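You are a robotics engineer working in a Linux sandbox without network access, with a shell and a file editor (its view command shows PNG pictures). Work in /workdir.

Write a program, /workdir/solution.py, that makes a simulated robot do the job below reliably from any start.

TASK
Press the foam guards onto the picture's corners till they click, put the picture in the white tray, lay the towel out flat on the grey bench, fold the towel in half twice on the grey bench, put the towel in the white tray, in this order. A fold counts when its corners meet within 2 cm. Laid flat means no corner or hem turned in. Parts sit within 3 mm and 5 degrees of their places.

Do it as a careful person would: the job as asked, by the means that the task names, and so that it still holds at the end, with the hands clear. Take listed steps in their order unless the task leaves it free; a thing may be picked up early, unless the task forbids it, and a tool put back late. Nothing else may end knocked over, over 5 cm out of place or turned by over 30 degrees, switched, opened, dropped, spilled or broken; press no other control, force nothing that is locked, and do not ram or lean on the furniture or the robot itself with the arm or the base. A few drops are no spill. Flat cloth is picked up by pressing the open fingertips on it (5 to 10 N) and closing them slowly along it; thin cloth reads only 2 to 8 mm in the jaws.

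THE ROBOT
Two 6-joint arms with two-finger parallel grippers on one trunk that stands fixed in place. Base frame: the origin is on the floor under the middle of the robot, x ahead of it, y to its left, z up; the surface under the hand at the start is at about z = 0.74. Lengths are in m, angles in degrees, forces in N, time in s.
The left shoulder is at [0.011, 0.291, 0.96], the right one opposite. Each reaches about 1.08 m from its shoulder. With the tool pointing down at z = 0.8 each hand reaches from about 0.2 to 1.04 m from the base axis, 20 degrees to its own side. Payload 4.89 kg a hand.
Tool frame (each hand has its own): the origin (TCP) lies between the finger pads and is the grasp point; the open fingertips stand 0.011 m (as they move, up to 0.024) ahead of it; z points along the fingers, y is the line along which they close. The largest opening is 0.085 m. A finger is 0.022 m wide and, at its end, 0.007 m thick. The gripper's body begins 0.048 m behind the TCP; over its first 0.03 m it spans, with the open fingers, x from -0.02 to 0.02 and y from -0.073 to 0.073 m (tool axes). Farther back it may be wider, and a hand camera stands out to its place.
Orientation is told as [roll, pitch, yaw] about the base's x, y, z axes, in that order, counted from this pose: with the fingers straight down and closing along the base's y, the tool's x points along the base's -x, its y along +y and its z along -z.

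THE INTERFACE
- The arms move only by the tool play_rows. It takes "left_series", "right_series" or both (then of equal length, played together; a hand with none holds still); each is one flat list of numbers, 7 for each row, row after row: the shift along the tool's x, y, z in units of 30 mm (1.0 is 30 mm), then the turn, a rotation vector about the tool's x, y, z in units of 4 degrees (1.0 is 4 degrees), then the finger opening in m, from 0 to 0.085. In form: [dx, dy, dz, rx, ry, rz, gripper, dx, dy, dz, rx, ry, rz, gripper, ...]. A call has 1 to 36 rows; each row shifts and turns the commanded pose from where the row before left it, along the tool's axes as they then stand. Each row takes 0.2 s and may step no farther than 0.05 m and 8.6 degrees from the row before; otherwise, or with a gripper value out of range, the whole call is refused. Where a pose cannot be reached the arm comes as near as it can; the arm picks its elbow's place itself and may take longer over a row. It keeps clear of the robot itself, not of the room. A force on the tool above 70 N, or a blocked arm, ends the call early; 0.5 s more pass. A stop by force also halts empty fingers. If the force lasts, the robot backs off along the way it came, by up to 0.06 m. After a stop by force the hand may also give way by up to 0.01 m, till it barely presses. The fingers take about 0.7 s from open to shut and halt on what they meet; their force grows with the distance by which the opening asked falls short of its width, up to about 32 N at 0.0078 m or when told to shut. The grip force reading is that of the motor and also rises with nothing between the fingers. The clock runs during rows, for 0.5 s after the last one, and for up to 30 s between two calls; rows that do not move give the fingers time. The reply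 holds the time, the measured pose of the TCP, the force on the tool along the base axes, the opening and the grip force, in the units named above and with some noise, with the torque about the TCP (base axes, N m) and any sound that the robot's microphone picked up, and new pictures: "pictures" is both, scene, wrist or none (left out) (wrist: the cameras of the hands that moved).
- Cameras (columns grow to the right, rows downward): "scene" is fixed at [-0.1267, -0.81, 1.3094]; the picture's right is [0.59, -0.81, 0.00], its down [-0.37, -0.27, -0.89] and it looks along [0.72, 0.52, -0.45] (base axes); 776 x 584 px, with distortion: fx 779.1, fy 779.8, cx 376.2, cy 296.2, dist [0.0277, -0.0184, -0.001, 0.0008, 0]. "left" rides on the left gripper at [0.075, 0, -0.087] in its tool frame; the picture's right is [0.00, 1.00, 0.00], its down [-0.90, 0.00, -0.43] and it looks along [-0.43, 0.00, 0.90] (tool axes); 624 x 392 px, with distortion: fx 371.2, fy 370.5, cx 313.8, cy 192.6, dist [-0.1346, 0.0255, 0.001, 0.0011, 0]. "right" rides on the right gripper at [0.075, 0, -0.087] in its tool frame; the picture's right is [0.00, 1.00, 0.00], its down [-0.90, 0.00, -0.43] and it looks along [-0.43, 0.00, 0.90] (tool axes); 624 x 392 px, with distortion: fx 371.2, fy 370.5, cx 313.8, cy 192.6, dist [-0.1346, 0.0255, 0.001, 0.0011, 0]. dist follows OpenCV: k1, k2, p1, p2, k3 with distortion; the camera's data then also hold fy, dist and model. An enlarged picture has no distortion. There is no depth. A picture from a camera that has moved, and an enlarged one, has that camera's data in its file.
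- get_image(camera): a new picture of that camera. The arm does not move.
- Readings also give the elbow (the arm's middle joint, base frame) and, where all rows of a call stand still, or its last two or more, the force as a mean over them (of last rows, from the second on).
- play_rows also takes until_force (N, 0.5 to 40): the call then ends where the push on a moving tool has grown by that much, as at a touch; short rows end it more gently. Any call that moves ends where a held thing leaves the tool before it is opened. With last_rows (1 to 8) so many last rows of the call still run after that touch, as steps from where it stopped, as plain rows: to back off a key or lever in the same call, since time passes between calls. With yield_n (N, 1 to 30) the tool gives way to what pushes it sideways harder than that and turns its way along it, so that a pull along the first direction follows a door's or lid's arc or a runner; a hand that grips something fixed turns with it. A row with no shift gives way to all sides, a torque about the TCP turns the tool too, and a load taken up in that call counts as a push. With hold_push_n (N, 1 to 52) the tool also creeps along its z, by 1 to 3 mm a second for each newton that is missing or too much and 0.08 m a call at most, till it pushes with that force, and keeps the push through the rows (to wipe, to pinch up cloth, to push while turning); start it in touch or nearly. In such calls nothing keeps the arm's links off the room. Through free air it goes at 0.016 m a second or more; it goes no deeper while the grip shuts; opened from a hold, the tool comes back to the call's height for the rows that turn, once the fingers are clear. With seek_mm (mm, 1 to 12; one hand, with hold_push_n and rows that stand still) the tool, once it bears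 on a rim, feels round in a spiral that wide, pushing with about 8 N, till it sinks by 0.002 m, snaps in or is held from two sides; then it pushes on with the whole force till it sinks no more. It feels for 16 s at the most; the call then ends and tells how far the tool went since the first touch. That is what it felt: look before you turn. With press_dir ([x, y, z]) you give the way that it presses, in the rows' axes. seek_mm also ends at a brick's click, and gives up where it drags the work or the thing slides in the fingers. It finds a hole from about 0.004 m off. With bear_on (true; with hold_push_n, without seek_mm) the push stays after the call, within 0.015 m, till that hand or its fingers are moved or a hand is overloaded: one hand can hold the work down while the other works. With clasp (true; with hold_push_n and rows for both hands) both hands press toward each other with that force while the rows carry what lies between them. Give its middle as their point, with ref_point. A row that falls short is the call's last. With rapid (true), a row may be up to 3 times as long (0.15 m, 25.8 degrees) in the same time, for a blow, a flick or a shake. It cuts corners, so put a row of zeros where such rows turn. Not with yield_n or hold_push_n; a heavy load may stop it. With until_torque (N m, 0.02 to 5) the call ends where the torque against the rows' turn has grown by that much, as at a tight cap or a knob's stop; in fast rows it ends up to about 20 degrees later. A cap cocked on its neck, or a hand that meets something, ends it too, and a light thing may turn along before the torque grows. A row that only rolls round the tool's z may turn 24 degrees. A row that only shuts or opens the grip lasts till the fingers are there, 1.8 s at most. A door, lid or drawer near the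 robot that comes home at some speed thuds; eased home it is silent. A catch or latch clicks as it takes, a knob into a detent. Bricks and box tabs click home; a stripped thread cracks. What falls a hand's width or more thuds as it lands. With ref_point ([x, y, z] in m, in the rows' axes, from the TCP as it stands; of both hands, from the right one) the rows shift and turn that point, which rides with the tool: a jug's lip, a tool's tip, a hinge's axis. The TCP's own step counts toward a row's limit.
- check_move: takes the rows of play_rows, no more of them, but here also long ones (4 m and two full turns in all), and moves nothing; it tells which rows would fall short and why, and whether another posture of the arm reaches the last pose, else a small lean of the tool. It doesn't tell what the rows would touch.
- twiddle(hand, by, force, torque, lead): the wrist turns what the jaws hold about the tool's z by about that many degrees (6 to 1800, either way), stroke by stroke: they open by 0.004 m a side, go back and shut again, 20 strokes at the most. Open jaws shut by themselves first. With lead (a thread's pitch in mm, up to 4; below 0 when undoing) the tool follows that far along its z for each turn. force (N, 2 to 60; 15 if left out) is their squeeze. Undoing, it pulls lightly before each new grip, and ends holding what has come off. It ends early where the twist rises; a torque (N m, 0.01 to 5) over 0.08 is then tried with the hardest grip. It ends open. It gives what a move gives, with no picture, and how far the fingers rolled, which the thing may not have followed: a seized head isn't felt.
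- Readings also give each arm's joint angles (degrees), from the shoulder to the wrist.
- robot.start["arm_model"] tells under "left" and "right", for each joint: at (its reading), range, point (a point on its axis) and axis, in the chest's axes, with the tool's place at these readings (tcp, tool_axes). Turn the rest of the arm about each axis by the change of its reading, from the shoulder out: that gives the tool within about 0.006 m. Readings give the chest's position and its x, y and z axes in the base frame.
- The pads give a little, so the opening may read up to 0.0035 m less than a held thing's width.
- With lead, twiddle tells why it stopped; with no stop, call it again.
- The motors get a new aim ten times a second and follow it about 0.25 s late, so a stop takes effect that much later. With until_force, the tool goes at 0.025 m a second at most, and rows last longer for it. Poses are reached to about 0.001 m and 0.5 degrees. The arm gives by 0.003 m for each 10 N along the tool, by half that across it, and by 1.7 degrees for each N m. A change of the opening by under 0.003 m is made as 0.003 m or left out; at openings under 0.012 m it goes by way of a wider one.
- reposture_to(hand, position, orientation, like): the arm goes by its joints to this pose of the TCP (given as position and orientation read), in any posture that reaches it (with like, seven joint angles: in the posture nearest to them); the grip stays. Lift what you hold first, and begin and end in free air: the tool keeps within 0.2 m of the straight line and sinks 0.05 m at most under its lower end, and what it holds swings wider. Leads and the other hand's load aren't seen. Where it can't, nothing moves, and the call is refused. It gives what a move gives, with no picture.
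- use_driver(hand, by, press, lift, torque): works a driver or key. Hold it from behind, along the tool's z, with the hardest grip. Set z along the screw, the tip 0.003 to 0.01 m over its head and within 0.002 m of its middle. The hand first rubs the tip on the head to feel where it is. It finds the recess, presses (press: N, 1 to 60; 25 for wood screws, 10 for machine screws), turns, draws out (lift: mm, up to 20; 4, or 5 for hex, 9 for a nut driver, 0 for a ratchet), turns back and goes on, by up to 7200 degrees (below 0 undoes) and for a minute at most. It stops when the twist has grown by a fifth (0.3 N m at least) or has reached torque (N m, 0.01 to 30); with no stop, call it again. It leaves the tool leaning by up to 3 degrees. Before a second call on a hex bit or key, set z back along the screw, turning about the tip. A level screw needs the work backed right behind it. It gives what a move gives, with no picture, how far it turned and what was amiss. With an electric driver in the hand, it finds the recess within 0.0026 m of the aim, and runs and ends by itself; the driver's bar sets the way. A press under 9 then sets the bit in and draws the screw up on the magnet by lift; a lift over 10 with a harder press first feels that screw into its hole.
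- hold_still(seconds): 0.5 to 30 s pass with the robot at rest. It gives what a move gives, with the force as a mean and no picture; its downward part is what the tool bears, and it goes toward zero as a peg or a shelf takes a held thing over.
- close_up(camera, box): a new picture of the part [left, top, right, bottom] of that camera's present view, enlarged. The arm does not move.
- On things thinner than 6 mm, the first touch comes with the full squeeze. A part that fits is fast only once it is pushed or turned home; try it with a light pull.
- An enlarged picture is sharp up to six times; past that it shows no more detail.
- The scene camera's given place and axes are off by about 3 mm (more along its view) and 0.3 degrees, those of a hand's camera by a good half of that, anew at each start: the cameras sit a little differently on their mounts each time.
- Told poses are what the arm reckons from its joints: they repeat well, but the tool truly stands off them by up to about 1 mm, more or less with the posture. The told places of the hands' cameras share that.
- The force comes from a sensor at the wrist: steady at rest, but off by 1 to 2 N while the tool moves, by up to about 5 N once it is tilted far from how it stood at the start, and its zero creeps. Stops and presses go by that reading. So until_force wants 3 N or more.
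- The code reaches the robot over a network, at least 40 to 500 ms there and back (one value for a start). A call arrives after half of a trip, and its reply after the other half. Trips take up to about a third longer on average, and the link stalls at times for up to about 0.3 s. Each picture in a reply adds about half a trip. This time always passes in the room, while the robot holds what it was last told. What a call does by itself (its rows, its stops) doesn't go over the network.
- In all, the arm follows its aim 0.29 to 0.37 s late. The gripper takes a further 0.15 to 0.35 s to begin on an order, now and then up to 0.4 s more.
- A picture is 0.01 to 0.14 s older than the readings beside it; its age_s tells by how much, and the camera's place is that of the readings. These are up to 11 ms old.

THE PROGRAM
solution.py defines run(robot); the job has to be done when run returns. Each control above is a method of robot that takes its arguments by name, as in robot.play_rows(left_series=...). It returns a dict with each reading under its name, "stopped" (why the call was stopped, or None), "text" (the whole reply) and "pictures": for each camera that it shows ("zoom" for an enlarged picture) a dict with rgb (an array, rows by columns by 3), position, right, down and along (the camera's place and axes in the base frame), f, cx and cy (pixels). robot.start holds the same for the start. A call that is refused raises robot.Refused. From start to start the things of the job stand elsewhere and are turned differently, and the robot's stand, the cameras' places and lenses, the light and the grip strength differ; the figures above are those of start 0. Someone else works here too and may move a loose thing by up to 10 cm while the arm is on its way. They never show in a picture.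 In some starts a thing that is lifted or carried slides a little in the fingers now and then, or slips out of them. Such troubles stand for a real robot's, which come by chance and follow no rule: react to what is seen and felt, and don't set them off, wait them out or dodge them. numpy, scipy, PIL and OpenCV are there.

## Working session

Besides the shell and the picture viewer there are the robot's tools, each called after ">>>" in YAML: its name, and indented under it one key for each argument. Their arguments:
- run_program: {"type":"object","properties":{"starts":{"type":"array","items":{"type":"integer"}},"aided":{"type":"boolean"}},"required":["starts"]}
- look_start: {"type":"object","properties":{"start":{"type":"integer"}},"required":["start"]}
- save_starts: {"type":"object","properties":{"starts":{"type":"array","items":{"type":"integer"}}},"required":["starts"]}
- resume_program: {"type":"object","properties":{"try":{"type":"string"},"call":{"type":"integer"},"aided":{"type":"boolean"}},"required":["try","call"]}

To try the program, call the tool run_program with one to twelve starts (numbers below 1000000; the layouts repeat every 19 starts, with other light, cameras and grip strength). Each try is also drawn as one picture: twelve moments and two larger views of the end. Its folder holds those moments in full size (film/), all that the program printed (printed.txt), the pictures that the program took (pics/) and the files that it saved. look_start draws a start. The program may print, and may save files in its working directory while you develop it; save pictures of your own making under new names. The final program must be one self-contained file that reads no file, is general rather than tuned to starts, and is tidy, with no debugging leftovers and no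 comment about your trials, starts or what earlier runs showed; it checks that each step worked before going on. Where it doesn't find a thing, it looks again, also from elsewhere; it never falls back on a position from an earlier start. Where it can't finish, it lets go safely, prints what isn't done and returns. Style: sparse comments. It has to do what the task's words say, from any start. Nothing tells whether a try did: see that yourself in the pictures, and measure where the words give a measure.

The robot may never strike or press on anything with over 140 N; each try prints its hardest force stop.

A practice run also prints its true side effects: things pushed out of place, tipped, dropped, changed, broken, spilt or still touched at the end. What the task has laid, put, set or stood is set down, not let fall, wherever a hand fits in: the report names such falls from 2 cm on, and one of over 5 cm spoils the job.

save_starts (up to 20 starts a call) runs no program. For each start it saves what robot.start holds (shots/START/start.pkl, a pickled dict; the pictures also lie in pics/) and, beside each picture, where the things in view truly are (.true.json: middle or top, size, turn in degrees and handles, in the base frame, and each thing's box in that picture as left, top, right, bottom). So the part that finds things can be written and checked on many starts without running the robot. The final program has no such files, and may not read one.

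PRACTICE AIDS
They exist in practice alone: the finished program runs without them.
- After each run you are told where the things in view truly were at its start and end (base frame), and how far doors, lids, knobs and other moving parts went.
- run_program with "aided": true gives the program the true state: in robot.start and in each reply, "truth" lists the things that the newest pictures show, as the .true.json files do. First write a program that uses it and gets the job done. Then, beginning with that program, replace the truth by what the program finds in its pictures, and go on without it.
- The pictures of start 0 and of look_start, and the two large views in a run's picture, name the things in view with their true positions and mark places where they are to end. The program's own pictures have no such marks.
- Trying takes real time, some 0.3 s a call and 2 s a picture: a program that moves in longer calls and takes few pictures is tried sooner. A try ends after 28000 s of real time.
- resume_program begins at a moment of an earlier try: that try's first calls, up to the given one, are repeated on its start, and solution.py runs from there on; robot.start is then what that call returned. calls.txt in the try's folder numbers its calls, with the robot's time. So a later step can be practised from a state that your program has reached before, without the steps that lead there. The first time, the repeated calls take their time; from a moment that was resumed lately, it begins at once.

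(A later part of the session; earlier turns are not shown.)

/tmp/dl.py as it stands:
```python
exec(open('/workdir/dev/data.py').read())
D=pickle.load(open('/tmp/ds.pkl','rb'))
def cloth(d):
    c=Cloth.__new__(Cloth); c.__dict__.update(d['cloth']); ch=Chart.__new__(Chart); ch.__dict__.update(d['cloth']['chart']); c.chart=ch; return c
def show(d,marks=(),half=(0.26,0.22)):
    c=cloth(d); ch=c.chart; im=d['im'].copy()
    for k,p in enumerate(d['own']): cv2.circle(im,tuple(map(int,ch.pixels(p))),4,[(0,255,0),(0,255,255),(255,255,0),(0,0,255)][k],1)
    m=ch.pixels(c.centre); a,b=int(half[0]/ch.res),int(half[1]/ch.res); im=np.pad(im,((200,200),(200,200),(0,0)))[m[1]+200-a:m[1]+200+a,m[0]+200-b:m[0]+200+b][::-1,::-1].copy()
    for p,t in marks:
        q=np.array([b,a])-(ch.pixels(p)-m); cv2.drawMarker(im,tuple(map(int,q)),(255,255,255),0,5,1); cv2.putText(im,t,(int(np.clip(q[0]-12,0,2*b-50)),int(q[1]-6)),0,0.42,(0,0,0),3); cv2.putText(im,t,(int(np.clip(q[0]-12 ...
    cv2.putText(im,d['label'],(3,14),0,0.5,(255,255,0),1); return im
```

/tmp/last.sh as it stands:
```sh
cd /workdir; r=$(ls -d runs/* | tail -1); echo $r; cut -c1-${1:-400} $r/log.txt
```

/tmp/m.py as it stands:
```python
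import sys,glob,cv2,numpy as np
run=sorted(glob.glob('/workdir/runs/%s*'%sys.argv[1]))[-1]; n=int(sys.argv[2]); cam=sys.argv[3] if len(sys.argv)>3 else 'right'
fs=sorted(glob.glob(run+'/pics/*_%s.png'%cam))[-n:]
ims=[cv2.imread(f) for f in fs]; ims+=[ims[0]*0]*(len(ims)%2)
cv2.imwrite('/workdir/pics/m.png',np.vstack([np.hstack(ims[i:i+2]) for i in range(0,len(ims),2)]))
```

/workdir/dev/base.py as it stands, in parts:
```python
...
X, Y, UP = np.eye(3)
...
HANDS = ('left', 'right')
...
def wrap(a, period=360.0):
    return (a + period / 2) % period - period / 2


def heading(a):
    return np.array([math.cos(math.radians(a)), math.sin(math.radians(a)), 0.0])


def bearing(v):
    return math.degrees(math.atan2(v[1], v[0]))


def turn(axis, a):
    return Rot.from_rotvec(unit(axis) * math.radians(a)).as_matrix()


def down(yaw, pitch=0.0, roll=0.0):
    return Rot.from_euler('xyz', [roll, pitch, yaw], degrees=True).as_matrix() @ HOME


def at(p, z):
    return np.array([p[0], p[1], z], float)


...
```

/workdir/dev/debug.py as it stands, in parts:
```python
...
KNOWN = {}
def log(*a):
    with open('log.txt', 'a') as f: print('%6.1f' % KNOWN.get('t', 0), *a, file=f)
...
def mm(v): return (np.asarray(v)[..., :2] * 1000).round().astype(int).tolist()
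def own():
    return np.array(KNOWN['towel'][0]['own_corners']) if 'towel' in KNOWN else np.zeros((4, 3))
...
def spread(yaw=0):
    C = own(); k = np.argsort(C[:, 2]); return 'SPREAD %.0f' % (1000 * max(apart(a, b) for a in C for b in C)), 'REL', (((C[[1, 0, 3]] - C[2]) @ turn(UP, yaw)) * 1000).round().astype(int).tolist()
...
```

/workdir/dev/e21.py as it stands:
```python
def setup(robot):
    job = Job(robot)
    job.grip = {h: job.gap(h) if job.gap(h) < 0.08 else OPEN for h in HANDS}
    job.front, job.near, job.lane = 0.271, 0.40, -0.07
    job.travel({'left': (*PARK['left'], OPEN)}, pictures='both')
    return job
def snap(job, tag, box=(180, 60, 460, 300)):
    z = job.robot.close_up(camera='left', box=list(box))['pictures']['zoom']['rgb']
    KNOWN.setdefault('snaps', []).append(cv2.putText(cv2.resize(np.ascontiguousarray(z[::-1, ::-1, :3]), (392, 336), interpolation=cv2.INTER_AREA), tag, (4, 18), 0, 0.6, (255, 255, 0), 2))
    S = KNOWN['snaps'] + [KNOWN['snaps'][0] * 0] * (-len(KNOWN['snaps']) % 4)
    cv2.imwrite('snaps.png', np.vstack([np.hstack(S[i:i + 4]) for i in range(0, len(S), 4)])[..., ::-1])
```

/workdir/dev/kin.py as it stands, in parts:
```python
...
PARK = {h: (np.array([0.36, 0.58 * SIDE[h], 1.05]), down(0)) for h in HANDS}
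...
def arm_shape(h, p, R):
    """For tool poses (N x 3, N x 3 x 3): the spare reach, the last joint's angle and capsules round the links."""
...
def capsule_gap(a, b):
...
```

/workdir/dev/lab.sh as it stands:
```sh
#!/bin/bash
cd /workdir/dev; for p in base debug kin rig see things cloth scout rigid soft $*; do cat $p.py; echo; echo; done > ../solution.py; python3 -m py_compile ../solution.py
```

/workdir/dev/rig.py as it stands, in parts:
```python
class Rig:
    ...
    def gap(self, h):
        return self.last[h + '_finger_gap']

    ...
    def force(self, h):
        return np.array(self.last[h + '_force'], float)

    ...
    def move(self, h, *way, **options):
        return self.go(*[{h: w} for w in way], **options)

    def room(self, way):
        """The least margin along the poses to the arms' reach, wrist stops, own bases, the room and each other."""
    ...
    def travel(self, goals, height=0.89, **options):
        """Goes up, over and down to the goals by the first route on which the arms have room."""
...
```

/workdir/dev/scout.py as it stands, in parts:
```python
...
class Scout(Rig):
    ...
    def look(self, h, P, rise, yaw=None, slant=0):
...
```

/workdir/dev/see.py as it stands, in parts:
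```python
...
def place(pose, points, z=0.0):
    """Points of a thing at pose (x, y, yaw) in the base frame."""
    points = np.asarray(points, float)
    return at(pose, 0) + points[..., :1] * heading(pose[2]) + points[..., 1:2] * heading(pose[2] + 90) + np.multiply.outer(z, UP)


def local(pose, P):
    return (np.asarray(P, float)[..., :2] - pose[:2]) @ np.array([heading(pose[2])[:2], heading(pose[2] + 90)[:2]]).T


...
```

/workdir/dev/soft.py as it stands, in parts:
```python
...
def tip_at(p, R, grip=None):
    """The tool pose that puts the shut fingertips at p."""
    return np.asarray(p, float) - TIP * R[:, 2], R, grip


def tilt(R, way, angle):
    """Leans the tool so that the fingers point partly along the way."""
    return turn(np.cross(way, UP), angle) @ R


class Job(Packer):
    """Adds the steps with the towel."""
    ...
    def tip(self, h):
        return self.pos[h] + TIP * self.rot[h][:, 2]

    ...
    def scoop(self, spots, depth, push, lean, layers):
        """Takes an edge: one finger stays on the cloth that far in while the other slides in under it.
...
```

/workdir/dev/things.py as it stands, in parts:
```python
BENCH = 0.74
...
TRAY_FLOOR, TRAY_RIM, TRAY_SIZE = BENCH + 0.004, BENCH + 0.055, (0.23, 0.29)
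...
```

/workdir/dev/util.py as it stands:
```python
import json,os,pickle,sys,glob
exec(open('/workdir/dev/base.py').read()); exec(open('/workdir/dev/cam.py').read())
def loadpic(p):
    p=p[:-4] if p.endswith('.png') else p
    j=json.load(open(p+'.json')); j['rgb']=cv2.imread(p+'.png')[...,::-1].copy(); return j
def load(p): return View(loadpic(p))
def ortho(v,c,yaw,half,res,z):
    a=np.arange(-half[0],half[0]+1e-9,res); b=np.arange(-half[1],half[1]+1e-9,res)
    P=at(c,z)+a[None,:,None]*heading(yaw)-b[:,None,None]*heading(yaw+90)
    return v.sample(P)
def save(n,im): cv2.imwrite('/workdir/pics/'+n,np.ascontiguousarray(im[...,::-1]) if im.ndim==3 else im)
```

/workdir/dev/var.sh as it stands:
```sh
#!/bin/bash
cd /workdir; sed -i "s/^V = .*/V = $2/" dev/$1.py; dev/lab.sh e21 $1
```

View /workdir/pics/m.png

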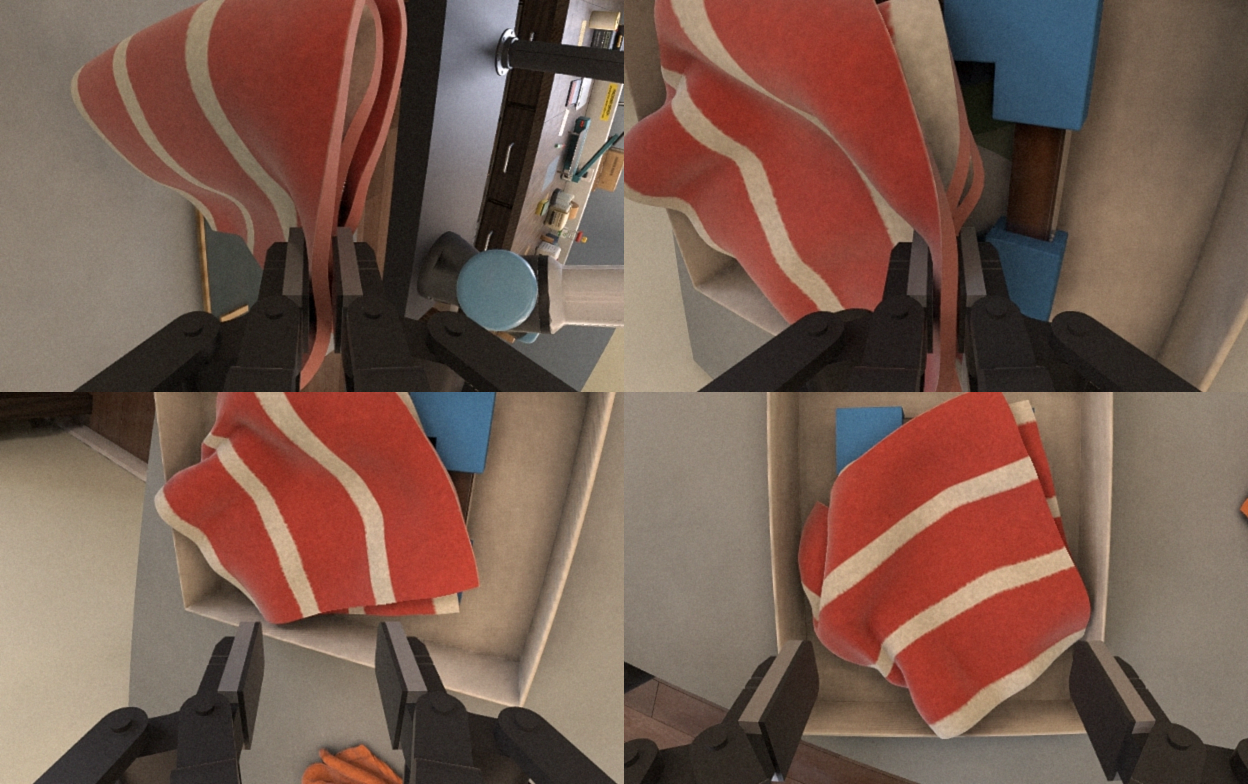

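```bash
cd /workdir; exec 2>&1; cat > dev/e24.py <<'E'
def run(robot):
    job = setup(robot); h = 'right'
    side, depth, lean = V
    job.look(h, (0.5, 0, 0.75), 0.3, 0)
    C = own(); c = np.array([C[:, 0].min(), C[:, 1].max(), BENCH]); along = X
    R = down(90)
    job.scoop({h: (c + side * np.cross(along, UP), -along, R)}, depth, 7, lean, 4)
    start = job.tip(h)
    S = down(-90, 0, 0); S = tilt(S, -Y, 42)
    job.move('left', (at(c + 0.02 * X + 0.2 * Y, 0.95), S), (at(c + 0.02 * X + 0.13 * Y, 0.80), S))
    for x, z, L in ((0.0, 0.77, lean), (0.0, 0.785, 35), (0.005, 0.80, 45), (0.02, 0.82, 45), (0.04, 0.84, 45)):
        job.move(h, tip_at(at(start + x * along, z), tilt(R, along, L)), (), step=0.02, pictures='both')
        snap(job, '%.3f' % z, (172, 40, 452, 280))
        log(z, job.gap(h), 'tip', ((job.tip(h) - c) * 1000).round(), ((own()[[2, 1, 0, 3]] - c) * 1000).round().astype(int).tolist())
V = 0
E
dev/var.sh e24 "(0.08, 0.045, 27)"
```

```text
(no output)
```

>>> resume_program:
  try: "029_start16"
  call: 121
  aided: true

```text
start 16: the program ran to its end; ended at 410 s after 16 calls; force stops 0; side effects: hand towel is still touched; picture: runs/040_start16/film.png
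truly, at the start (base frame, m): corner guard middle [0.379, -0.089, 0.763], turned -4.0 degrees; corner guard middle [0.384, -0.013, 0.763], turned -4.0 degrees; corner guard middle [0.479, -0.095, 0.763], turned -4.0 degrees; corner guard middle [0.484, -0.02, 0.763], turned -4.0 degrees; picture middle [0.442, 0.111, 0.764], turned -4.0 degrees; white tray top [0.478, -0.543, 0.744], turned -68.0 degrees; towel middle [0.503, -0.222, 0.76], its own corners [[0.477, -0.264, 0.743], [0.588, -0.299, 0.744], [0.503, -0.093, 0.783], [0.355, -0.272, 0.743]], 30% lying open; grey bench top [0.67, -0.27, 0.74], turned -90.0 degrees; picture board middle [0.437, 0.033, 0.749], turned -4.0 degrees; white tray middle [0.478, -0.543, 0.767], turned -68.0 degrees
truly, at the end (base frame, m): corner guard middle [0.521, -0.471, 0.763], turned -158.0 degrees; corner guard middle [0.556, -0.557, 0.763], turned 111.0 degrees; corner guard middle [0.397, -0.522, 0.763], turned -68.0 degrees; corner guard middle [0.433, -0.608, 0.763], turned 22.0 degrees; picture middle [0.477, -0.54, 0.754], turned -158.0 degrees; white tray top [0.478, -0.543, 0.744], turned -68.0 degrees; towel middle [0.522, -0.003, 0.781], its own corners [[0.451, 0.067, 0.841], [0.45, 0.051, 0.836], [0.448, 0.05, 0.828], [0.453, 0.064, 0.848]], 20% lying open; grey bench top [0.67, -0.27, 0.74], turned -90.0 degrees; picture board middle [0.438, 0.285, 0.749], turned -5.0 degrees
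```

```bash
/tmp/last.sh; cd /workdir; cp $(ls -d runs/* | tail -1)/snaps.png pics/m.png
```

```text
runs/040_start16
 395.5 scoop [(0.0127, 0.7464)]
 401.6 0.77 0.0125 tip [ 42. -80.  30.] [[12, -20, 21], [14, -21, 26], [11, -7, 28], [13, -11, 36]]
 403.6 0.785 0.0125 tip [ 42. -80.  45.] [[13, -20, 32], [15, -20, 38], [12, -6, 40], [13, -10, 47]]
 405.7 0.8 0.012 tip [ 47. -80.  60.] [[17, -22, 43], [18, -21, 49], [16, -7, 51], [16, -10, 58]]
 407.7 0.82 0.012 tip [ 62. -80.  80.] [[31, -22, 66], [32, -22, 72], [32, -7, 77], [33, -9, 84]]
 409.7 0.84 0.012 tip [ 82. -80. 100.] [[50, -22, 88], [52, -21, 96], [53, -5, 102], [55, -8, 108]]
```

View /workdir/pics/m.png

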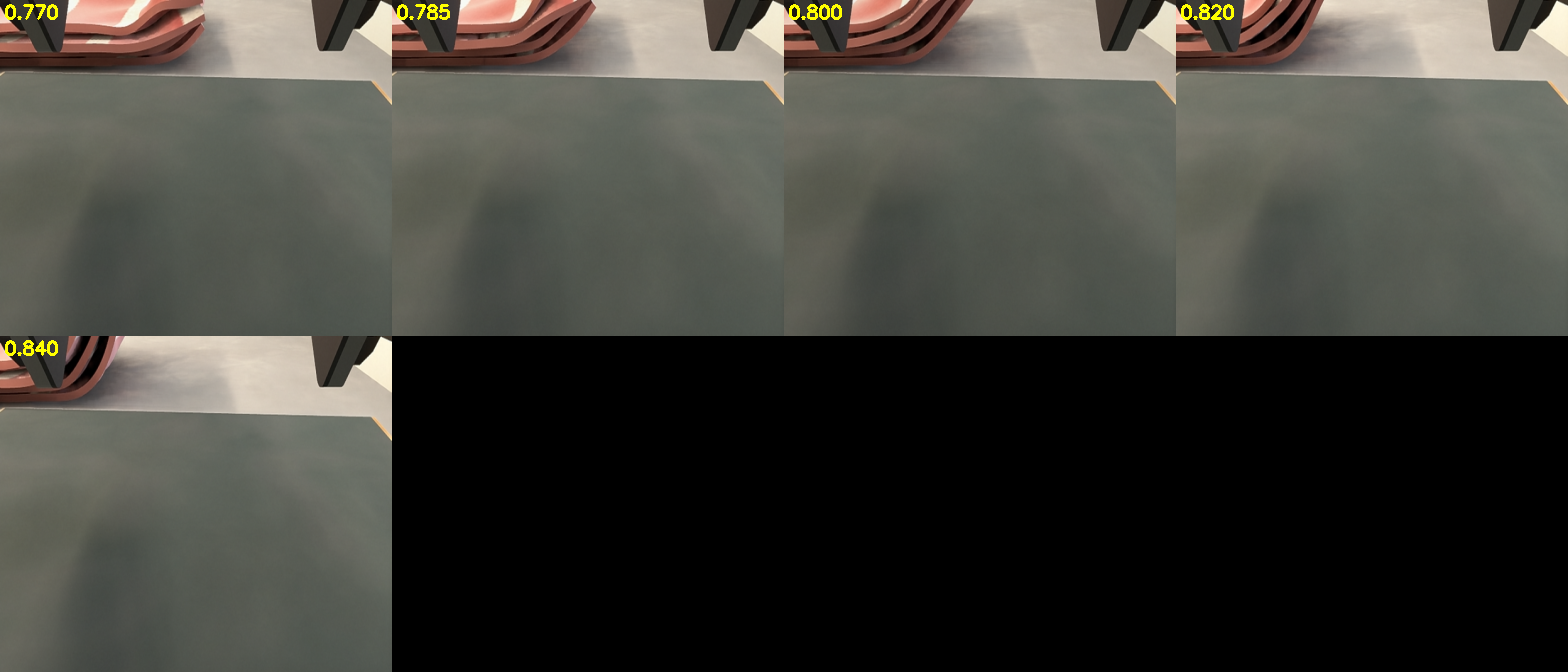

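```bash
cd /workdir; dev/var.sh e23 "(0.045, 27, 0.078, -10, 27, 0.796, 0.0)"
```

```text
(no output)
```

>>> resume_program:
  try: "029_start16"
  call: 121
  aided: true

```text
start 16: the program ran to its end; ended at 418 s after 10 calls; force stops 0; side effects: none; picture: runs/041_start16/film.png
truly, at the start (base frame, m): corner guard middle [0.379, -0.089, 0.763], turned -4.0 degrees; corner guard middle [0.384, -0.013, 0.763], turned -4.0 degrees; corner guard middle [0.479, -0.095, 0.763], turned -4.0 degrees; corner guard middle [0.484, -0.02, 0.763], turned -4.0 degrees; picture middle [0.442, 0.111, 0.764], turned -4.0 degrees; white tray top [0.478, -0.543, 0.744], turned -68.0 degrees; towel middle [0.503, -0.222, 0.76], its own corners [[0.477, -0.264, 0.743], [0.588, -0.299, 0.744], [0.503, -0.093, 0.783], [0.355, -0.272, 0.743]], 30% lying open; grey bench top [0.67, -0.27, 0.74], turned -90.0 degrees; picture board middle [0.437, 0.033, 0.749], turned -4.0 degrees; white tray middle [0.478, -0.543, 0.767], turned -68.0 degrees
truly, at the end (base frame, m): corner guard middle [0.521, -0.471, 0.763], turned -158.0 degrees; corner guard middle [0.397, -0.522, 0.763], turned -68.0 degrees; picture middle [0.477, -0.54, 0.754], turned -158.0 degrees; white tray top [0.478, -0.543, 0.744], turned -68.0 degrees; towel middle [0.511, -0.554, 0.782], its own corners [[0.397, -0.509, 0.778], [0.42, -0.558, 0.756], [0.511, -0.529, 0.754], [0.384, -0.52, 0.781]], 25% lying open; grey bench top [0.67, -0.27, 0.74], turned -90.0 degrees; white tray middle [0.478, -0.543, 0.767], turned -68.0 degrees; orange t-shirt middle [0.671, -0.87, 0.772], its own corners (two of the hem, then the upper outer ends) [[0.586, -0.885, 0.742], [0.663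, -0.867, 0.741], [0.719, -0.969, 0.741], [0.614, -0.796, 0.741]], the middle of its top edge [0.761, -0.898, 0.742], 20% lying open; picture board middle [0.438, 0.285, 0.749], turned -5.0 degrees
```

```bash
/tmp/last.sh; cd /workdir; python3 /tmp/m.py 041 4
```

```text
runs/041_start16
 396.8 scoop [(0.0125, 0.746)]
 417.8 V (0.045, 27, 0.078, -10, 27, 0.796, 0.0) ease 0.010 22 gap 0.0125 lifted [[-21, 7, 155], [1, 54, 162], [16, 54, 166]] down [[-97, 7, 3], [-98, 50, 21], [-113, 61, 37]] DELTA [[-98, 8], [-101, 49], [-119, 48]] SPREAD 127 REL [[-95, 7, 2], [-98, 61, 24], [-114, 56, 27]] c2 [36, -3] 0.754
```

View /workdir/pics/m.png

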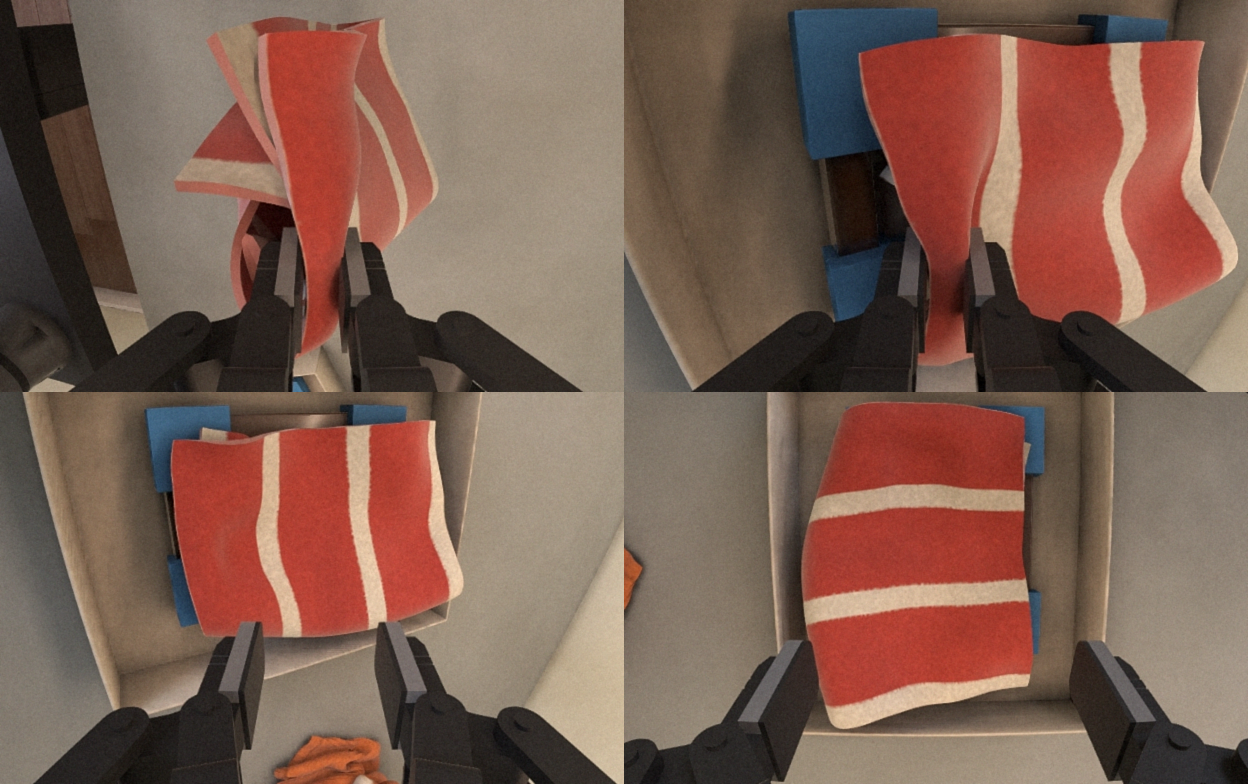

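```bash
cd /workdir; exec 2>&1; cat > dev/e24.py <<'E'
def run(robot):
    job = setup(robot); A, B = 'right', 'left'
    side, lift, swing, lean, inx, iny, tz, L0, L1, zend = V
    job.look(A, (0.5, 0, 0.75), 0.3, 0)
    C = own(); c = np.array([C[:, 0].min(), C[:, 1].max(), BENCH]); along = X; across = -Y
    a = C[[1, 0, 3]] - C[2]
    R = down(90)
    job.scoop({A: (c + side * across, -along, R)}, 0.045, 7, 27, 4)
    start = job.tip(A)
    job.move(A, tip_at(at(start, 0.775), tilt(R, along, 27)), tip_at(at(start + 0.007 * along, BENCH + lift), tilt(R, along, 35)), step=0.02)
    d = turn(UP, -swing) @ along
    S0 = down(bearing(d) - 90); S = tilt(S0, d, lean)
    T = c + inx * along + iny * across + tz * UP
    job.move(B, tip_at(T - 0.09 * S[:, 2] + 0.08 * UP + 0.04 * Y, S, 0.055), tip_at(T - 0.06 * S[:, 2], S), (), pictures='wrist')
    rel = lambda: ((own()[[2, 1, 0, 3]] - job.tip(B)) @ job.rot[B] * 1000).round().astype(int).tolist()
    log('room', job.room({}), job.room({B: [tip_at(T, S)]}), rel())
    job.move(B, tip_at(T, S), (), step=0.015, pictures='wrist')
    log('in', rel(), job.force(B))
    job.move(B, *[(None, None, w) for w in (0.04, 0.03, 0.02, 0.0)], pictures='wrist')
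    log('shut', job.gap(B), rel(), job.force(B))
    p = job.pos[A]; z = job.rot[A][:, 2]
    job.move(A, (None, None, 0.035), (), (), (p - 0.06 * z,), (p - 0.08 * z + 0.1 * across + 0.1 * UP,), step=0.025)
    job.move(A, PARK[A])
    job.move(B, *[tip_at(at(T + x * d, z), tilt(S0, d, L)) for x, z, L in ((0.03, 0.82, 40), (0.15, 0.95, 10), (0.18, 1.03, L0))], (), step=0.025, pictures='wrist')
    log('hang', job.gap(B), rel())
    E = at(T, 0)
    job.move(B, *[tip_at(at(E + x * d, BENCH + z), tilt(S0, d, L)) for x, z, L in ((0.195, 0.24, L0), (0.185, 0.205, L0), (0.11, 0.125, L0), (0.025, 0.05, (L0 + 3 * L1) / 4), (0, zend, L1))], step=0.02, pictures='wrist')
    log('down', job.gap(B), rel())
    p = job.pos[B]
    job.move(B, (p - 0.005 * d, None, 0.035), (), (), (p - 0.045 * d + 0.01 * UP,), (at(p - 0.05 * d, 0.93),), step=0.02)
    job.look(B, at(c + 0.1 * along + 0.07 * across, 0.75), 0.3, 0)
    log('V', V, 'DELTA', mm(own()[[1, 0, 3]] - own()[2] - a), *spread(), 'c2', mm(own()[2] - C[2]))
V = 0
E
dev/var.sh e24 "(0.09, 0.065, 30, 50, 0.043, 0.033, 0.033, -5, 42, 0.028)"; sed -i 's/im=ims/im=ims/' /tmp/m.py
```

```text
(no output)
```

>>> resume_program:
  try: "029_start16"
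  call: 121
  aided: true

```text
start 16: the program ran to its end; ended at 431 s after 15 calls; force stops 0; side effects: none; picture: runs/042_start16/film.png
truly, at the start (base frame, m): corner guard middle [0.379, -0.089, 0.763], turned -4.0 degrees; corner guard middle [0.384, -0.013, 0.763], turned -4.0 degrees; corner guard middle [0.479, -0.095, 0.763], turned -4.0 degrees; corner guard middle [0.484, -0.02, 0.763], turned -4.0 degrees; picture middle [0.442, 0.111, 0.764], turned -4.0 degrees; white tray top [0.478, -0.543, 0.744], turned -68.0 degrees; towel middle [0.503, -0.222, 0.76], its own corners [[0.477, -0.264, 0.743], [0.588, -0.299, 0.744], [0.503, -0.093, 0.783], [0.355, -0.272, 0.743]], 30% lying open; grey bench top [0.67, -0.27, 0.74], turned -90.0 degrees; picture board middle [0.437, 0.033, 0.749], turned -4.0 degrees; white tray middle [0.478, -0.543, 0.767], turned -68.0 degrees
truly, at the end (base frame, m): corner guard middle [0.521, -0.471, 0.763], turned -158.0 degrees; corner guard middle [0.556, -0.557, 0.763], turned 111.0 degrees; corner guard middle [0.397, -0.522, 0.763], turned -68.0 degrees; corner guard middle [0.433, -0.608, 0.763], turned 22.0 degrees; picture middle [0.477, -0.54, 0.754], turned -158.0 degrees; white tray top [0.478, -0.543, 0.744], turned -68.0 degrees; towel middle [0.466, 0.015, 0.753], its own corners [[0.364, 0.09, 0.753], [0.364, 0.078, 0.748], [0.361, 0.076, 0.743], [0.361, 0.08, 0.761]], 27% lying open; grey bench top [0.67, -0.27, 0.74], turned -90.0 degrees; white tray middle [0.478, -0.543, 0.767], turned -68.0 degrees; picture board middle [0.438, 0.285, 0.749], turned -5.0 degrees
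```

```bash
/tmp/last.sh; cd /workdir; python3 /tmp/m.py 042 6 left
```

```text
runs/042_start16
 395.3 scoop [(0.0125, 0.7466)]
 400.7   ! 7 left hand out of reach, approached as far as the arm can: row 15 (row 15: the arm would meet the robot's body; short by 0.02 m and 6.0 degrees)
 400.7 room 0.18639945430853638 0.018481041429455076 [[-126, -70, 196], [-125, -66, 191], [-114, -68, 186], [-120, -58, 181]]
 401.8   ! 8 left hand out of reach, approached as far as the arm can: row 1 (row 1: the arm would meet the robot's body; short by 0.014 m and 2.0 degrees)
 401.8 in [[-126, -72, 196], [-125, -67, 190], [-115, -69, 186], [-119, -59, 180]] [ 0.7  1.  -1. ]
 404.5 shut 0.0 [[-126, -72, 196], [-125, -67, 190], [-115, -69, 186], [-119, -59, 180]] [ 0.7  1.  -1.1]
 417.6 hang 0.0 [[-8, -199, 306], [-4, -197, 300], [6, -202, 295], [-3, -199, 287]]
 422.5 down 0.0 [[-8, -50, -12], [-4, -45, -14], [6, -45, -21], [-4, -38, -24]]
 431.1 V (0.09, 0.065, 30, 50, 0.043, 0.033, 0.033, -5, 42, 0.028) DELTA [[0, 3], [0, 2], [-5, -4]] SPREAD 14 REL [[3, 2, 5], [3, 14, 10], [0, 4, 18]] c2 [-37, 16]
```

View /workdir/pics/m.png

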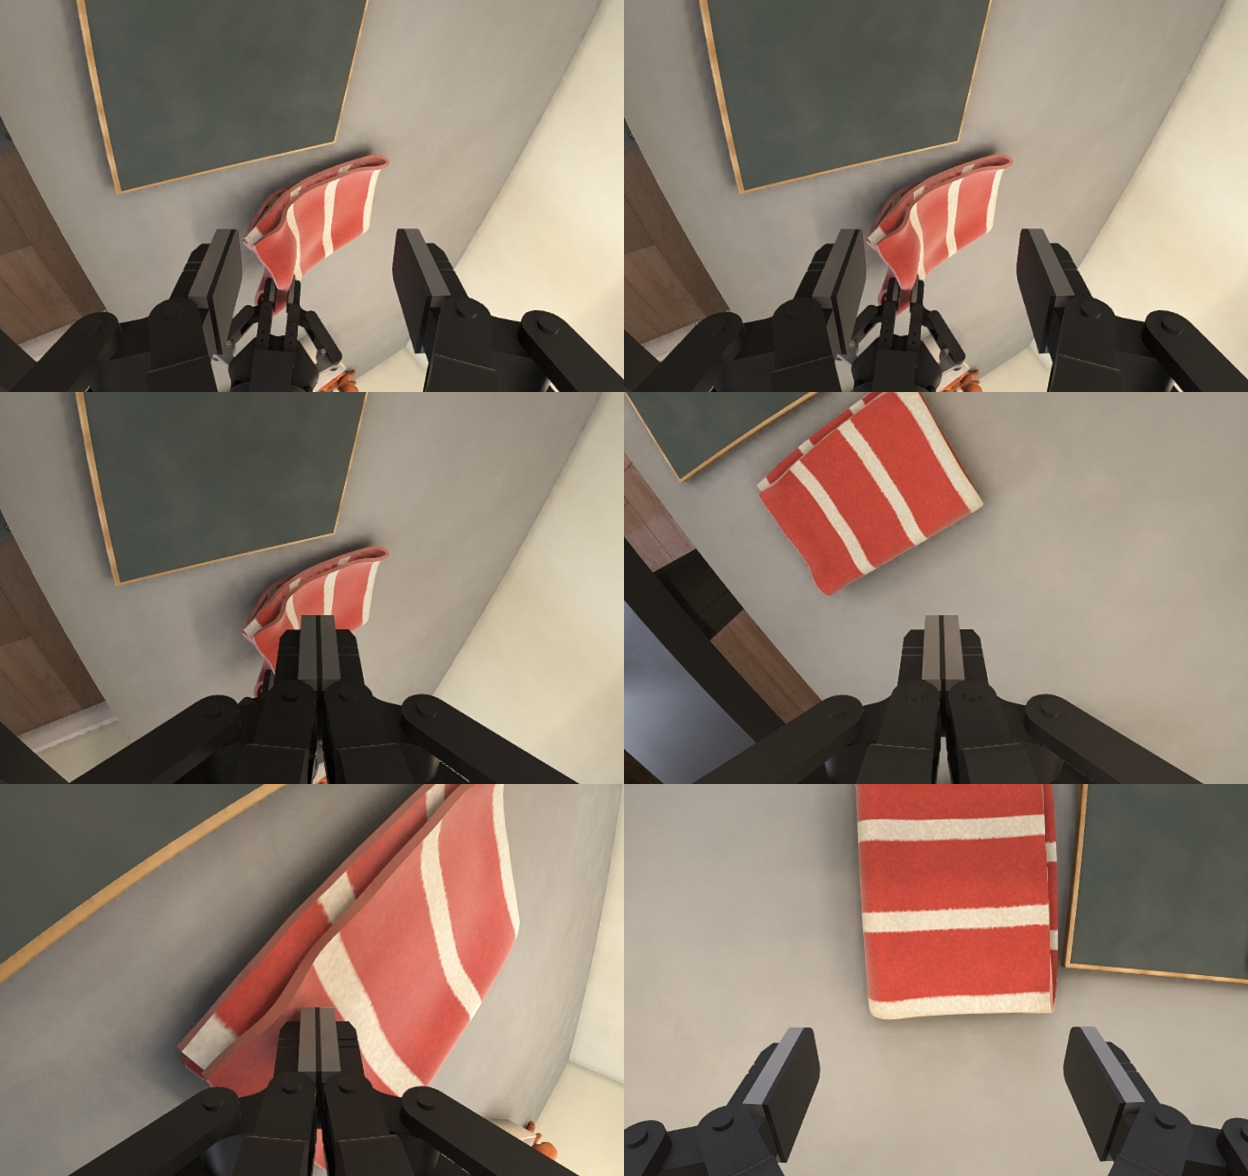

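```bash
cd /workdir; cat dev/layouts.py | head -30; cat /tmp/k3.py | head -30; grep -h "pulled" runs/02[89]*/log.txt | cut -c1-80 | tail -30
```

```text
exec(open('/workdir/dev/util.py').read())
def truth(s):
    T=[]
    for f in ('scene','left','right'):
        T+=json.load(open(f'/workdir/shots/{s}/pics/000_{f}.true.json'))['things']
    g=lambda n,k:[t for t in T if t['name']==n and k in t][0]
    gs={tuple(t['centre']):t for t in T if t['name']=='corner guard'}
    return dict(pic=g('picture','centre'),tray=g('white tray','centre'),board=g('picture board','centre'),bench=g('grey bench','top'),towel=g('towel','centre'),guards=list(gs.values()))
def rect(c,yaw,a,b):
    return np.array([at(c,0)+i*a/2*heading(yaw)+j*b/2*heading(yaw+90) for i,j in((1,1),(-1,1),(-1,-1),(1,-1))])[:,:2]
if __name__=='__main__':
    ims=[]
    for s in range(19):
        t=truth(s); K=250; im=np.full((270,380,3),255,np.uint8)
        px=lambda P:np.int32(np.c_[(0.6-np.atleast_2d(P)[:,1])*K,(1.2-np.atleast_2d(P)[:,0])*K])
        cv2.fillPoly(im,[px(rect(t['bench']['top'],0,0.8,1.58))],(210,210,210))
        cv2.fillPoly(im,[px(rect(t['board']['centre'],t['board']['yaw'],0.22,0.34))],(40,90,40))
        cv2.fillPoly(im,[px(rect(t['pic']['centre'],t['pic']['yaw'],0.17,0.13))],(40,70,140))
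        cv2.fillPoly(im,[px(rect(t['tray']['centre'],t['tray']['yaw'],0.23,0.29))],(150,220,240))
        cv2.fillPoly(im,[px(np.array(t['towel']['corners'])[:,:2])],(60,60,230))
        for y in (0.42,-0.42): cv2.circle(im,tuple(px([0.06,y])[0].tolist()),int(0.92*K),(255,0,0),1)
        cv2.polylines(im,[px(rect([1.03,0.37],0,0.30,0.42))],True,(0,0,0),1)
        cv2.putText(im,str(s),(4,260),0,0.7,(0,0,0),2); ims.append(im)
    ims.append(np.full_like(im,255))
    cv2.imwrite('/workdir/pics/m.png',np.vstack([np.hstack(ims[i:i+5]) for i in range(0,20,5)]))
exec(open('/tmp/dl.py').read())
for f in('rig','scout','rigid','soft'): exec(open(f'/workdir/dev/{f}.py').read())
def log(*a): pass
def mm(v): return 0
J=Job.__new__(Job); J.grip={h:0 for h in HANDS}
def go(*legs,step=0.045,**k):
    w=J.path(legs,step); M.append(round(1000*J.room(w)))
    for h in w: J.pos[h],J.rot[h],_=w[h][-1]
    if 'until_force' in k:
        for h in HANDS: J.pos[h][1]=J.lane+SIDE[h]*W/2
J.go=go; J.gap=lambda h:0
for front in (0.22,0.27,0.32,0.42):
  for lane in (-0.094,-0.046):
    J.front,J.lane,J.near=front,lane,max(0.4,front+0.035); out=[]
    for toward in (True,False):
      for W in (0.212,0.335):
        M=[]; J.pos={h:np.array([0.5,lane+0.12*SIDE[h],0.8]) for h in HANDS}; J.rot={h:down(0) for h in HANDS}; J.drape(toward); out.append(M)
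    print(front,lane,out)
# plans on the data
import collections; C=collections.Counter()
for k,d in D.items():
    run,s,n=k.split('/'); T=json.loads(open(f'/workdir/runs/{run}_start{s}/truth.jsonl').readline())['truth']
    t=[x for x in T if x['name']=='white tray'][0]; J.tray=np.array([*t.get('centre',t.get('top'))[:2],t['yaw']]); J.front=[x for x in T if x['name']=='grey bench'][0]['top'][0]-0.4; J.plan_lane()
    c=cloth(d); tried=[]; spots,tw=J.edge_grips(c,tried); best=min(c.edges(),key=lambda p:p[0])
    ok=spots is not None and apart(tried[0][0],best[1].point)<0.03 and apart(tried[0][1],best[2].point)<0.03; C[ok,tw]+=1
    if not ok: print(k,'best not feasible',best[1].point.round(2),best[2].point.round(2),round(bearing(best[1].ahead)),round(bearing(best[2].behind)),J.tray,J.front,spots is None)
print(C)
  33.4 pulled [0.    0.134 0.   ] lane 0.400 -0.150 (87.1 -1.8 0.0)
  34.9 pulled [0.08  0.124 0.   ] lane 0.400 -0.150 (-1.3 -0.7 0.0)
  31.8 pulled [0.    0.168 0.   ] lane 0.400 -0.150 (-1.7 0.8 0.2)
  35.1 pulled [0.   0.14 0.  ] lane 0.400 -0.150 (-0.3 -1.1 -0.5)
 290.3 pulled [0.    0.256 0.   ] lane 0.400 -0.094 (-0.6 1.9 -0.5) (0.6 1.1 0.2
 356.3 pulled [0.   0.19 0.  ] lane 0.400 -0.094 (-2.2 -1.3 -0.0) (-0.3 -0.5 -0.
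 188.8 pulled [-0.1    0.342  0.   ] lane 0.400 -0.094 (-1.5 -1.2 0.3) (-0.8 -1.
 238.3 pulled [-0.15   0.098  0.   ] lane 0.400 -0.018 (-4.2 0.2 0.3) (-1.4 0.9 
  88.3 pulled [0.03 0.   0.  ] lane 0.400 -0.094 (-2.5 -0.4 -0.3) (-1.4 1.1 -0.1
 301.3 pulled [0.    0.178 0.   ] lane 0.400 -0.094 (0.2 1.7 -0.0) (0.1 1.1 0.3)
 221.3 pulled [0.   0.25 0.  ] lane 0.400 -0.094 (-1.8 1.6 -0.3) (0.6 1.3 -0.4)
 195.1 pulled [-0.2    0.246  0.   ] lane 0.454 -0.047 (-0.5 -1.2 0.1) (-1.0 0.1
 219.4 pulled [0.    0.276 0.   ] lane 0.400 -0.094 (1.1 0.4 -0.5) (0.5 -0.9 0.2
 285.7 pulled [0.    0.273 0.   ] lane 0.400 -0.040 (0.5 0.8 -0.0) (2.3 -0.3 -0.
 192.6 pulled [-0.15  0.09  0.  ] lane 0.400 -0.094 (-0.9 0.4 0.1) (-0.0 -0.3 -0
```

```bash
cd /workdir; cat > /tmp/k4.py <<'E'
import sys
for f in('base','kin','see','things','cloth','rig','scout','rigid','soft'): exec(open(f'/workdir/dev/{f}.py').read())
J=Job.__new__(Job); J.grip={h:0 for h in HANDS}; J.front=0.3
def own(h,poses):
    _,_,L=arm_shape(h,np.array([p[0] for p in poses]),np.array([p[1] for p in poses]))
    return min(capsule_gap(a,b).min() for a in L[:2] for b in L[4:])-0.055,L
# the pose that failed
for lift,ax,inx,tz in((0.065,0.049,0.043,0.033),(0.10,0.082,0.072,0.07)):
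  for swing in (15,30,45,60):
    out=[]
    for lean in (40,50):
      for near,lane in((0.4,-0.094),(0.4,-0.018)):
        c=np.array([near,lane-0.1475,BENCH]); d=heading(swing); S=tilt(down(swing+90),d,lean); T=c+inx*X+0.033*Y+tz*UP
        B=[tip_at(T,S),tip_at(T-0.05*S[:,2],S)]; A=[tip_at(c+ax*X+0.09*Y+lift*UP,tilt(down(-90),X,40))]
        o,LB=own('right',B); oa,LA=own('left',A)
        g=min(capsule_gap(a,b).min() for a in LA[:-1] for b in LB[:-1])
        P=np.array([p+R@np.array([x,y,z]) for p,R,_ in B for x in(-0.02,0.02) for y in(-0.07,0.07) for z in(-0.048,-0.08)])
        over=P[P[:,1]<lane-0.22]
        out.append('own %3.0f/%3.0f gap %3.0f tray %3.0f'%(o*1000,oa*1000,g*1000,1000*(over[:,2].min()-TRAY_RIM) if len(over) else 99))
    print(lift,swing,' | '.join(out))
E
python3 /tmp/k4.py; grep -n "left_position\|left_orientation" runs/042_start16/calls.txt | head; sed -n 120,135p runs/042_start16/calls.txt | cut -c1-200
```

```text
0.065 15 own -35/227 gap  -4 tray  99 | own  23/199 gap  -4 tray  99 | own -93/227 gap   7 tray  99 | own -10/199 gap   7 tray  99
0.065 30 own -55/227 gap  13 tray  99 | own  -1/199 gap  13 tray  99 | own -120/227 gap  23 tray  99 | own -46/199 gap  23 tray  99
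0.065 45 own -50/227 gap  25 tray  26 | own  -8/199 gap  25 tray  26 | own -88/227 gap  31 tray   2 | own -34/199 gap  31 tray   2
0.065 60 own -15/227 gap  29 tray  12 | own   7/199 gap  29 tray  12 | own -44/227 gap  39 tray  -9 | own -23/199 gap  39 tray  -9
0.1 15 own -10/231 gap  -4 tray  99 | own  41/207 gap  -4 tray  99 | own -45/231 gap   7 tray  99 | own  21/207 gap   7 tray  99
0.1 30 own -23/231 gap  12 tray  99 | own  22/207 gap  12 tray  99 | own -60/231 gap  21 tray  99 | own  -4/207 gap  21 tray  99
0.1 45 own -12/231 gap  24 tray  63 | own  20/207 gap  24 tray  63 | own -54/231 gap  29 tray  39 | own -13/207 gap  29 tray  39
0.1 60 own  23/231 gap  28 tray  49 | own  39/207 gap  28 tray  49 | own  -7/231 gap  36 tray  28 | own   6/207 gap  36 tray  28
120 376.5 s play_rows
121 380.2 s play_rows
122 382.2 s play_rows
123 384.1 s play_rows
124 388.5 s play_rows
125 389.7 s play_rows
126 395.3 s play_rows
127 396.9 s play_rows
128 400.7 s play_rows
129 401.8 s play_rows
130 404.5 s play_rows
131 408.4 s play_rows
132 412.0 s play_rows
133 417.6 s play_rows
134 422.5 s play_rows
135 426.1 s play_rows
```

```bash
cd /workdir; cat > /tmp/k4.py <<'E'
import sys
for f in('base','kin','see','things','cloth','rig','scout','rigid','soft'): exec(open(f'/workdir/dev/{f}.py').read())
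J=Job.__new__(Job); J.grip={h:0 for h in HANDS}; J.front=0.3
def own(h,poses):
    sp,roll,L=arm_shape(h,np.array([p[0] for p in poses]),np.array([p[1] for p in poses]))
    return min(capsule_gap(a,b).min() for a in L[:2] for b in L[4:])-0.055,L,sp.min(),roll[0]
for side,LA_ in((0.095,35),(0.11,27)):
 for lift,ax,inx,tz in((0.065,0.049,0.043,0.033),):
  for swing in (15,30,45,60):
    for lean in (40,50):
      out=[]
      for near,lane in((0.4,-0.094),(0.4,-0.018),(0.455,-0.047)):
        c=np.array([near,lane+0.1475,BENCH]); d=heading(-90+swing); S=tilt(down(swing),d,lean); T=c-inx*Y+0.033*X+tz*UP
        B=[tip_at(T,S),tip_at(T-0.05*S[:,2],S)]; A=[tip_at(c-ax*Y+side*X+lift*UP,tilt(down(180),-Y,LA_))]
        o,LB,sb,rb=own('right',B); oa,LA,sa,ra=own('left',A)
        g=min((capsule_gap(a,b).min(),i,j) for i,a in enumerate(LA[:-1]) for j,b in enumerate(LB[:-1]))
        out.append('sp %3.0f roll %4.0f %4.0f gap %3.0f %d%d'%(sb*1000,rb,ra,g[0]*1000,*g[1:]))
      print(side,swing,lean,' | '.join(out))
E
python3 /tmp/k4.py
```

```text
0.095 15 40 sp 207 roll  -42 -161 gap -73 56 | sp 137 roll  -46 -172 gap -64 46 | sp 140 roll  -41 -169 gap -64 46
0.095 15 50 sp 172 roll  -49 -161 gap -33 55 | sp  99 roll  -53 -172 gap -45 54 | sp 105 roll  -48 -169 gap -37 54
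0.095 30 40 sp 254 roll  -27 -161 gap -29 56 | sp 182 roll  -32 -172 gap -33 56 | sp 188 roll  -26 -169 gap -33 56
0.095 30 50 sp 227 roll  -35 -161 gap  -1 56 | sp 152 roll  -39 -172 gap  -0 54 | sp 163 roll  -33 -169 gap   4 56
0.095 45 40 sp 308 roll  -10 -161 gap  11 55 | sp 234 roll  -15 -172 gap   4 55 | sp 242 roll   -8 -169 gap   5 55
0.095 45 50 sp 291 roll  -16 -161 gap  35 68 | sp 215 roll  -22 -172 gap  35 68 | sp 228 roll  -14 -169 gap  35 68
0.095 60 40 sp 363 roll   10 -161 gap  33 68 | sp 289 roll    4 -172 gap  33 68 | sp 297 roll   11 -169 gap  33 68
0.095 60 50 sp 357 roll    6 -161 gap  42 68 | sp 282 roll    0 -172 gap  42 68 | sp 294 roll    9 -169 gap  42 68
0.11 15 40 sp 207 roll  -42 -159 gap -36 56 | sp 137 roll  -46 -168 gap -37 46 | sp 140 roll  -41 -166 gap -36 46
0.11 15 50 sp 172 roll  -49 -159 gap -45 54 | sp  99 roll  -53 -168 gap -67 54 | sp 105 roll  -48 -166 gap -56 54
0.11 30 40 sp 254 roll  -27 -159 gap  -9 56 | sp 182 roll  -32 -168 gap  -6 56 | sp 188 roll  -26 -166 gap  -7 56
0.11 30 50 sp 227 roll  -35 -159 gap   9 54 | sp 152 roll  -39 -168 gap -15 54 | sp 163 roll  -33 -166 gap   2 54
0.11 45 40 sp 308 roll  -10 -159 gap  23 55 | sp 234 roll  -15 -168 gap  22 55 | sp 242 roll   -8 -166 gap  21 55
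0.11 45 50 sp 291 roll  -16 -159 gap  48 68 | sp 215 roll  -22 -168 gap  48 68 | sp 228 roll  -14 -166 gap  48 68
0.11 60 40 sp 363 roll   10 -159 gap  43 68 | sp 289 roll    4 -168 gap  43 68 | sp 297 roll   11 -166 gap  43 68
0.11 60 50 sp 357 roll    6 -159 gap  54 68 | sp 282 roll    0 -168 gap  54 68 | sp 294 roll    9 -166 gap  54 68
```

```bash
cd /workdir; exec 2>&1; cat > dev/e24.py <<'E'
def run(robot):
    job = setup(robot); A, B = 'left', 'right'
    side, lift, swing, lean, inx, iny, tz, L0, L1, zend = V
    t = [t for t in KNOWN['white tray']][0]; job.tray = np.array([*t['centre'][:2], t['yaw']])
    job.look(B, at(job.tray, 0.77), 0.3, 0)
    t = KNOWN['picture'][0]; job.frame = np.array([*t['centre'][:2], t['yaw']])
    C = own(); c = np.array([C[:, 0].min(), C[:, 1].max(), BENCH]); along = X; across = -Y
    a = C[[1, 0, 3]] - C[2]
    R = down(180)
    job.scoop({A: (c + side * along, -across, R)}, 0.045, 7, 27, 4)
    start = job.tip(A)
    job.move(A, tip_at(at(start, 0.775), tilt(R, across, 27)), tip_at(at(start + 0.007 * across, BENCH + lift), tilt(R, across, 35)), step=0.02)
    d = turn(UP, swing) @ across
    S0 = down(bearing(d) + 90); S = tilt(S0, d, lean)
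    T = c + inx * across + iny * along + tz * UP
    job.travel({B: tip_at(T - 0.1 * S[:, 2], S, 0.055)})
    job.move(B, tip_at(T - 0.06 * S[:, 2], S), (), pictures='wrist')
    rel = lambda: ((own()[[2, 1, 0, 3]] - job.tip(B)) @ job.rot[B] * 1000).round().astype(int).tolist()
    log('room', job.room({}), job.room({B: [tip_at(T, S)]}), rel())
    job.move(B, tip_at(T, S), (), step=0.015, pictures='wrist')
    log('in', rel(), job.force(B))
    job.move(B, *[(None, None, w) for w in (0.04, 0.03, 0.02, 0.0)], pictures='wrist')
    log('shut', job.gap(B), rel(), job.force(B))
    p = job.pos[A]; z = job.rot[A][:, 2]
    job.move(A, (None, None, 0.035), (), (), (p - 0.06 * z,), (p - 0.08 * z + 0.1 * along + 0.1 * UP,), step=0.025)
    job.move(A, PARK[A])
    job.move(B, *[tip_at(at(T + x * d, z), tilt(S0, d, L)) for x, z, L in ((0.03, 0.82, 40), (0.15, 0.95, 10), (0.18, 1.06, L0))], (), step=0.025, pictures='wrist')
    log('hang', job.gap(B), rel())
    plans = []
    for yaw in job.frame[2] + np.array([0, 180]):
        spin = turn(UP, yaw - bearing(along)); E = place((*job.frame[:2], yaw), (-0.0705, 0.038)); e = spin @ d
        way = [tip_at(at(E + x * e, 0.772 + z), spin @ tilt(S0, d, L)) for x, z, L in ((0.195, 0.29, L0), (0.195, 0.235, L0), (0.18, 0.2, L0), (0.11, 0.125, L0), (0.025, 0.05, (L0 + 3 * L1) / 4), (0, zend, L1))]
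        plans.append((min(job.ease(B, *way), 0.01) - 1e-5 * abs(wrap(yaw)), way, yaw, e))
    ease, way, yaw, e = max(plans, key=lambda p: p[0])
    job.move(B, way[0], (), (), step=0.025)
    job.move(B, *way, step=0.02, pictures='wrist')
    log('down', job.gap(B), rel(), [round(p[0], 3) for p in plans], yaw)
    p = job.pos[B]; z = job.rot[B][:, 2]
    job.move(B, (None, None, 0.035), (), (), (p - 0.05 * z,), (at(p - 0.05 * z, 0.93),), step=0.02)
    job.look(B, at(job.tray, 0.78), 0.26, yaw)
    log('V', V, 'DELTA', mm((own()[[1, 0, 3]] - own()[2]) @ turn(UP, yaw) - a), *spread(yaw), 'c2', mm(local((*job.frame[:2], yaw), own()[2])))
V = 0
E
dev/var.sh e24 "(0.10, 0.065, 48, 50, 0.043, 0.035, 0.033, -10, 35, 0.022)"
```

```text
(no output)
```

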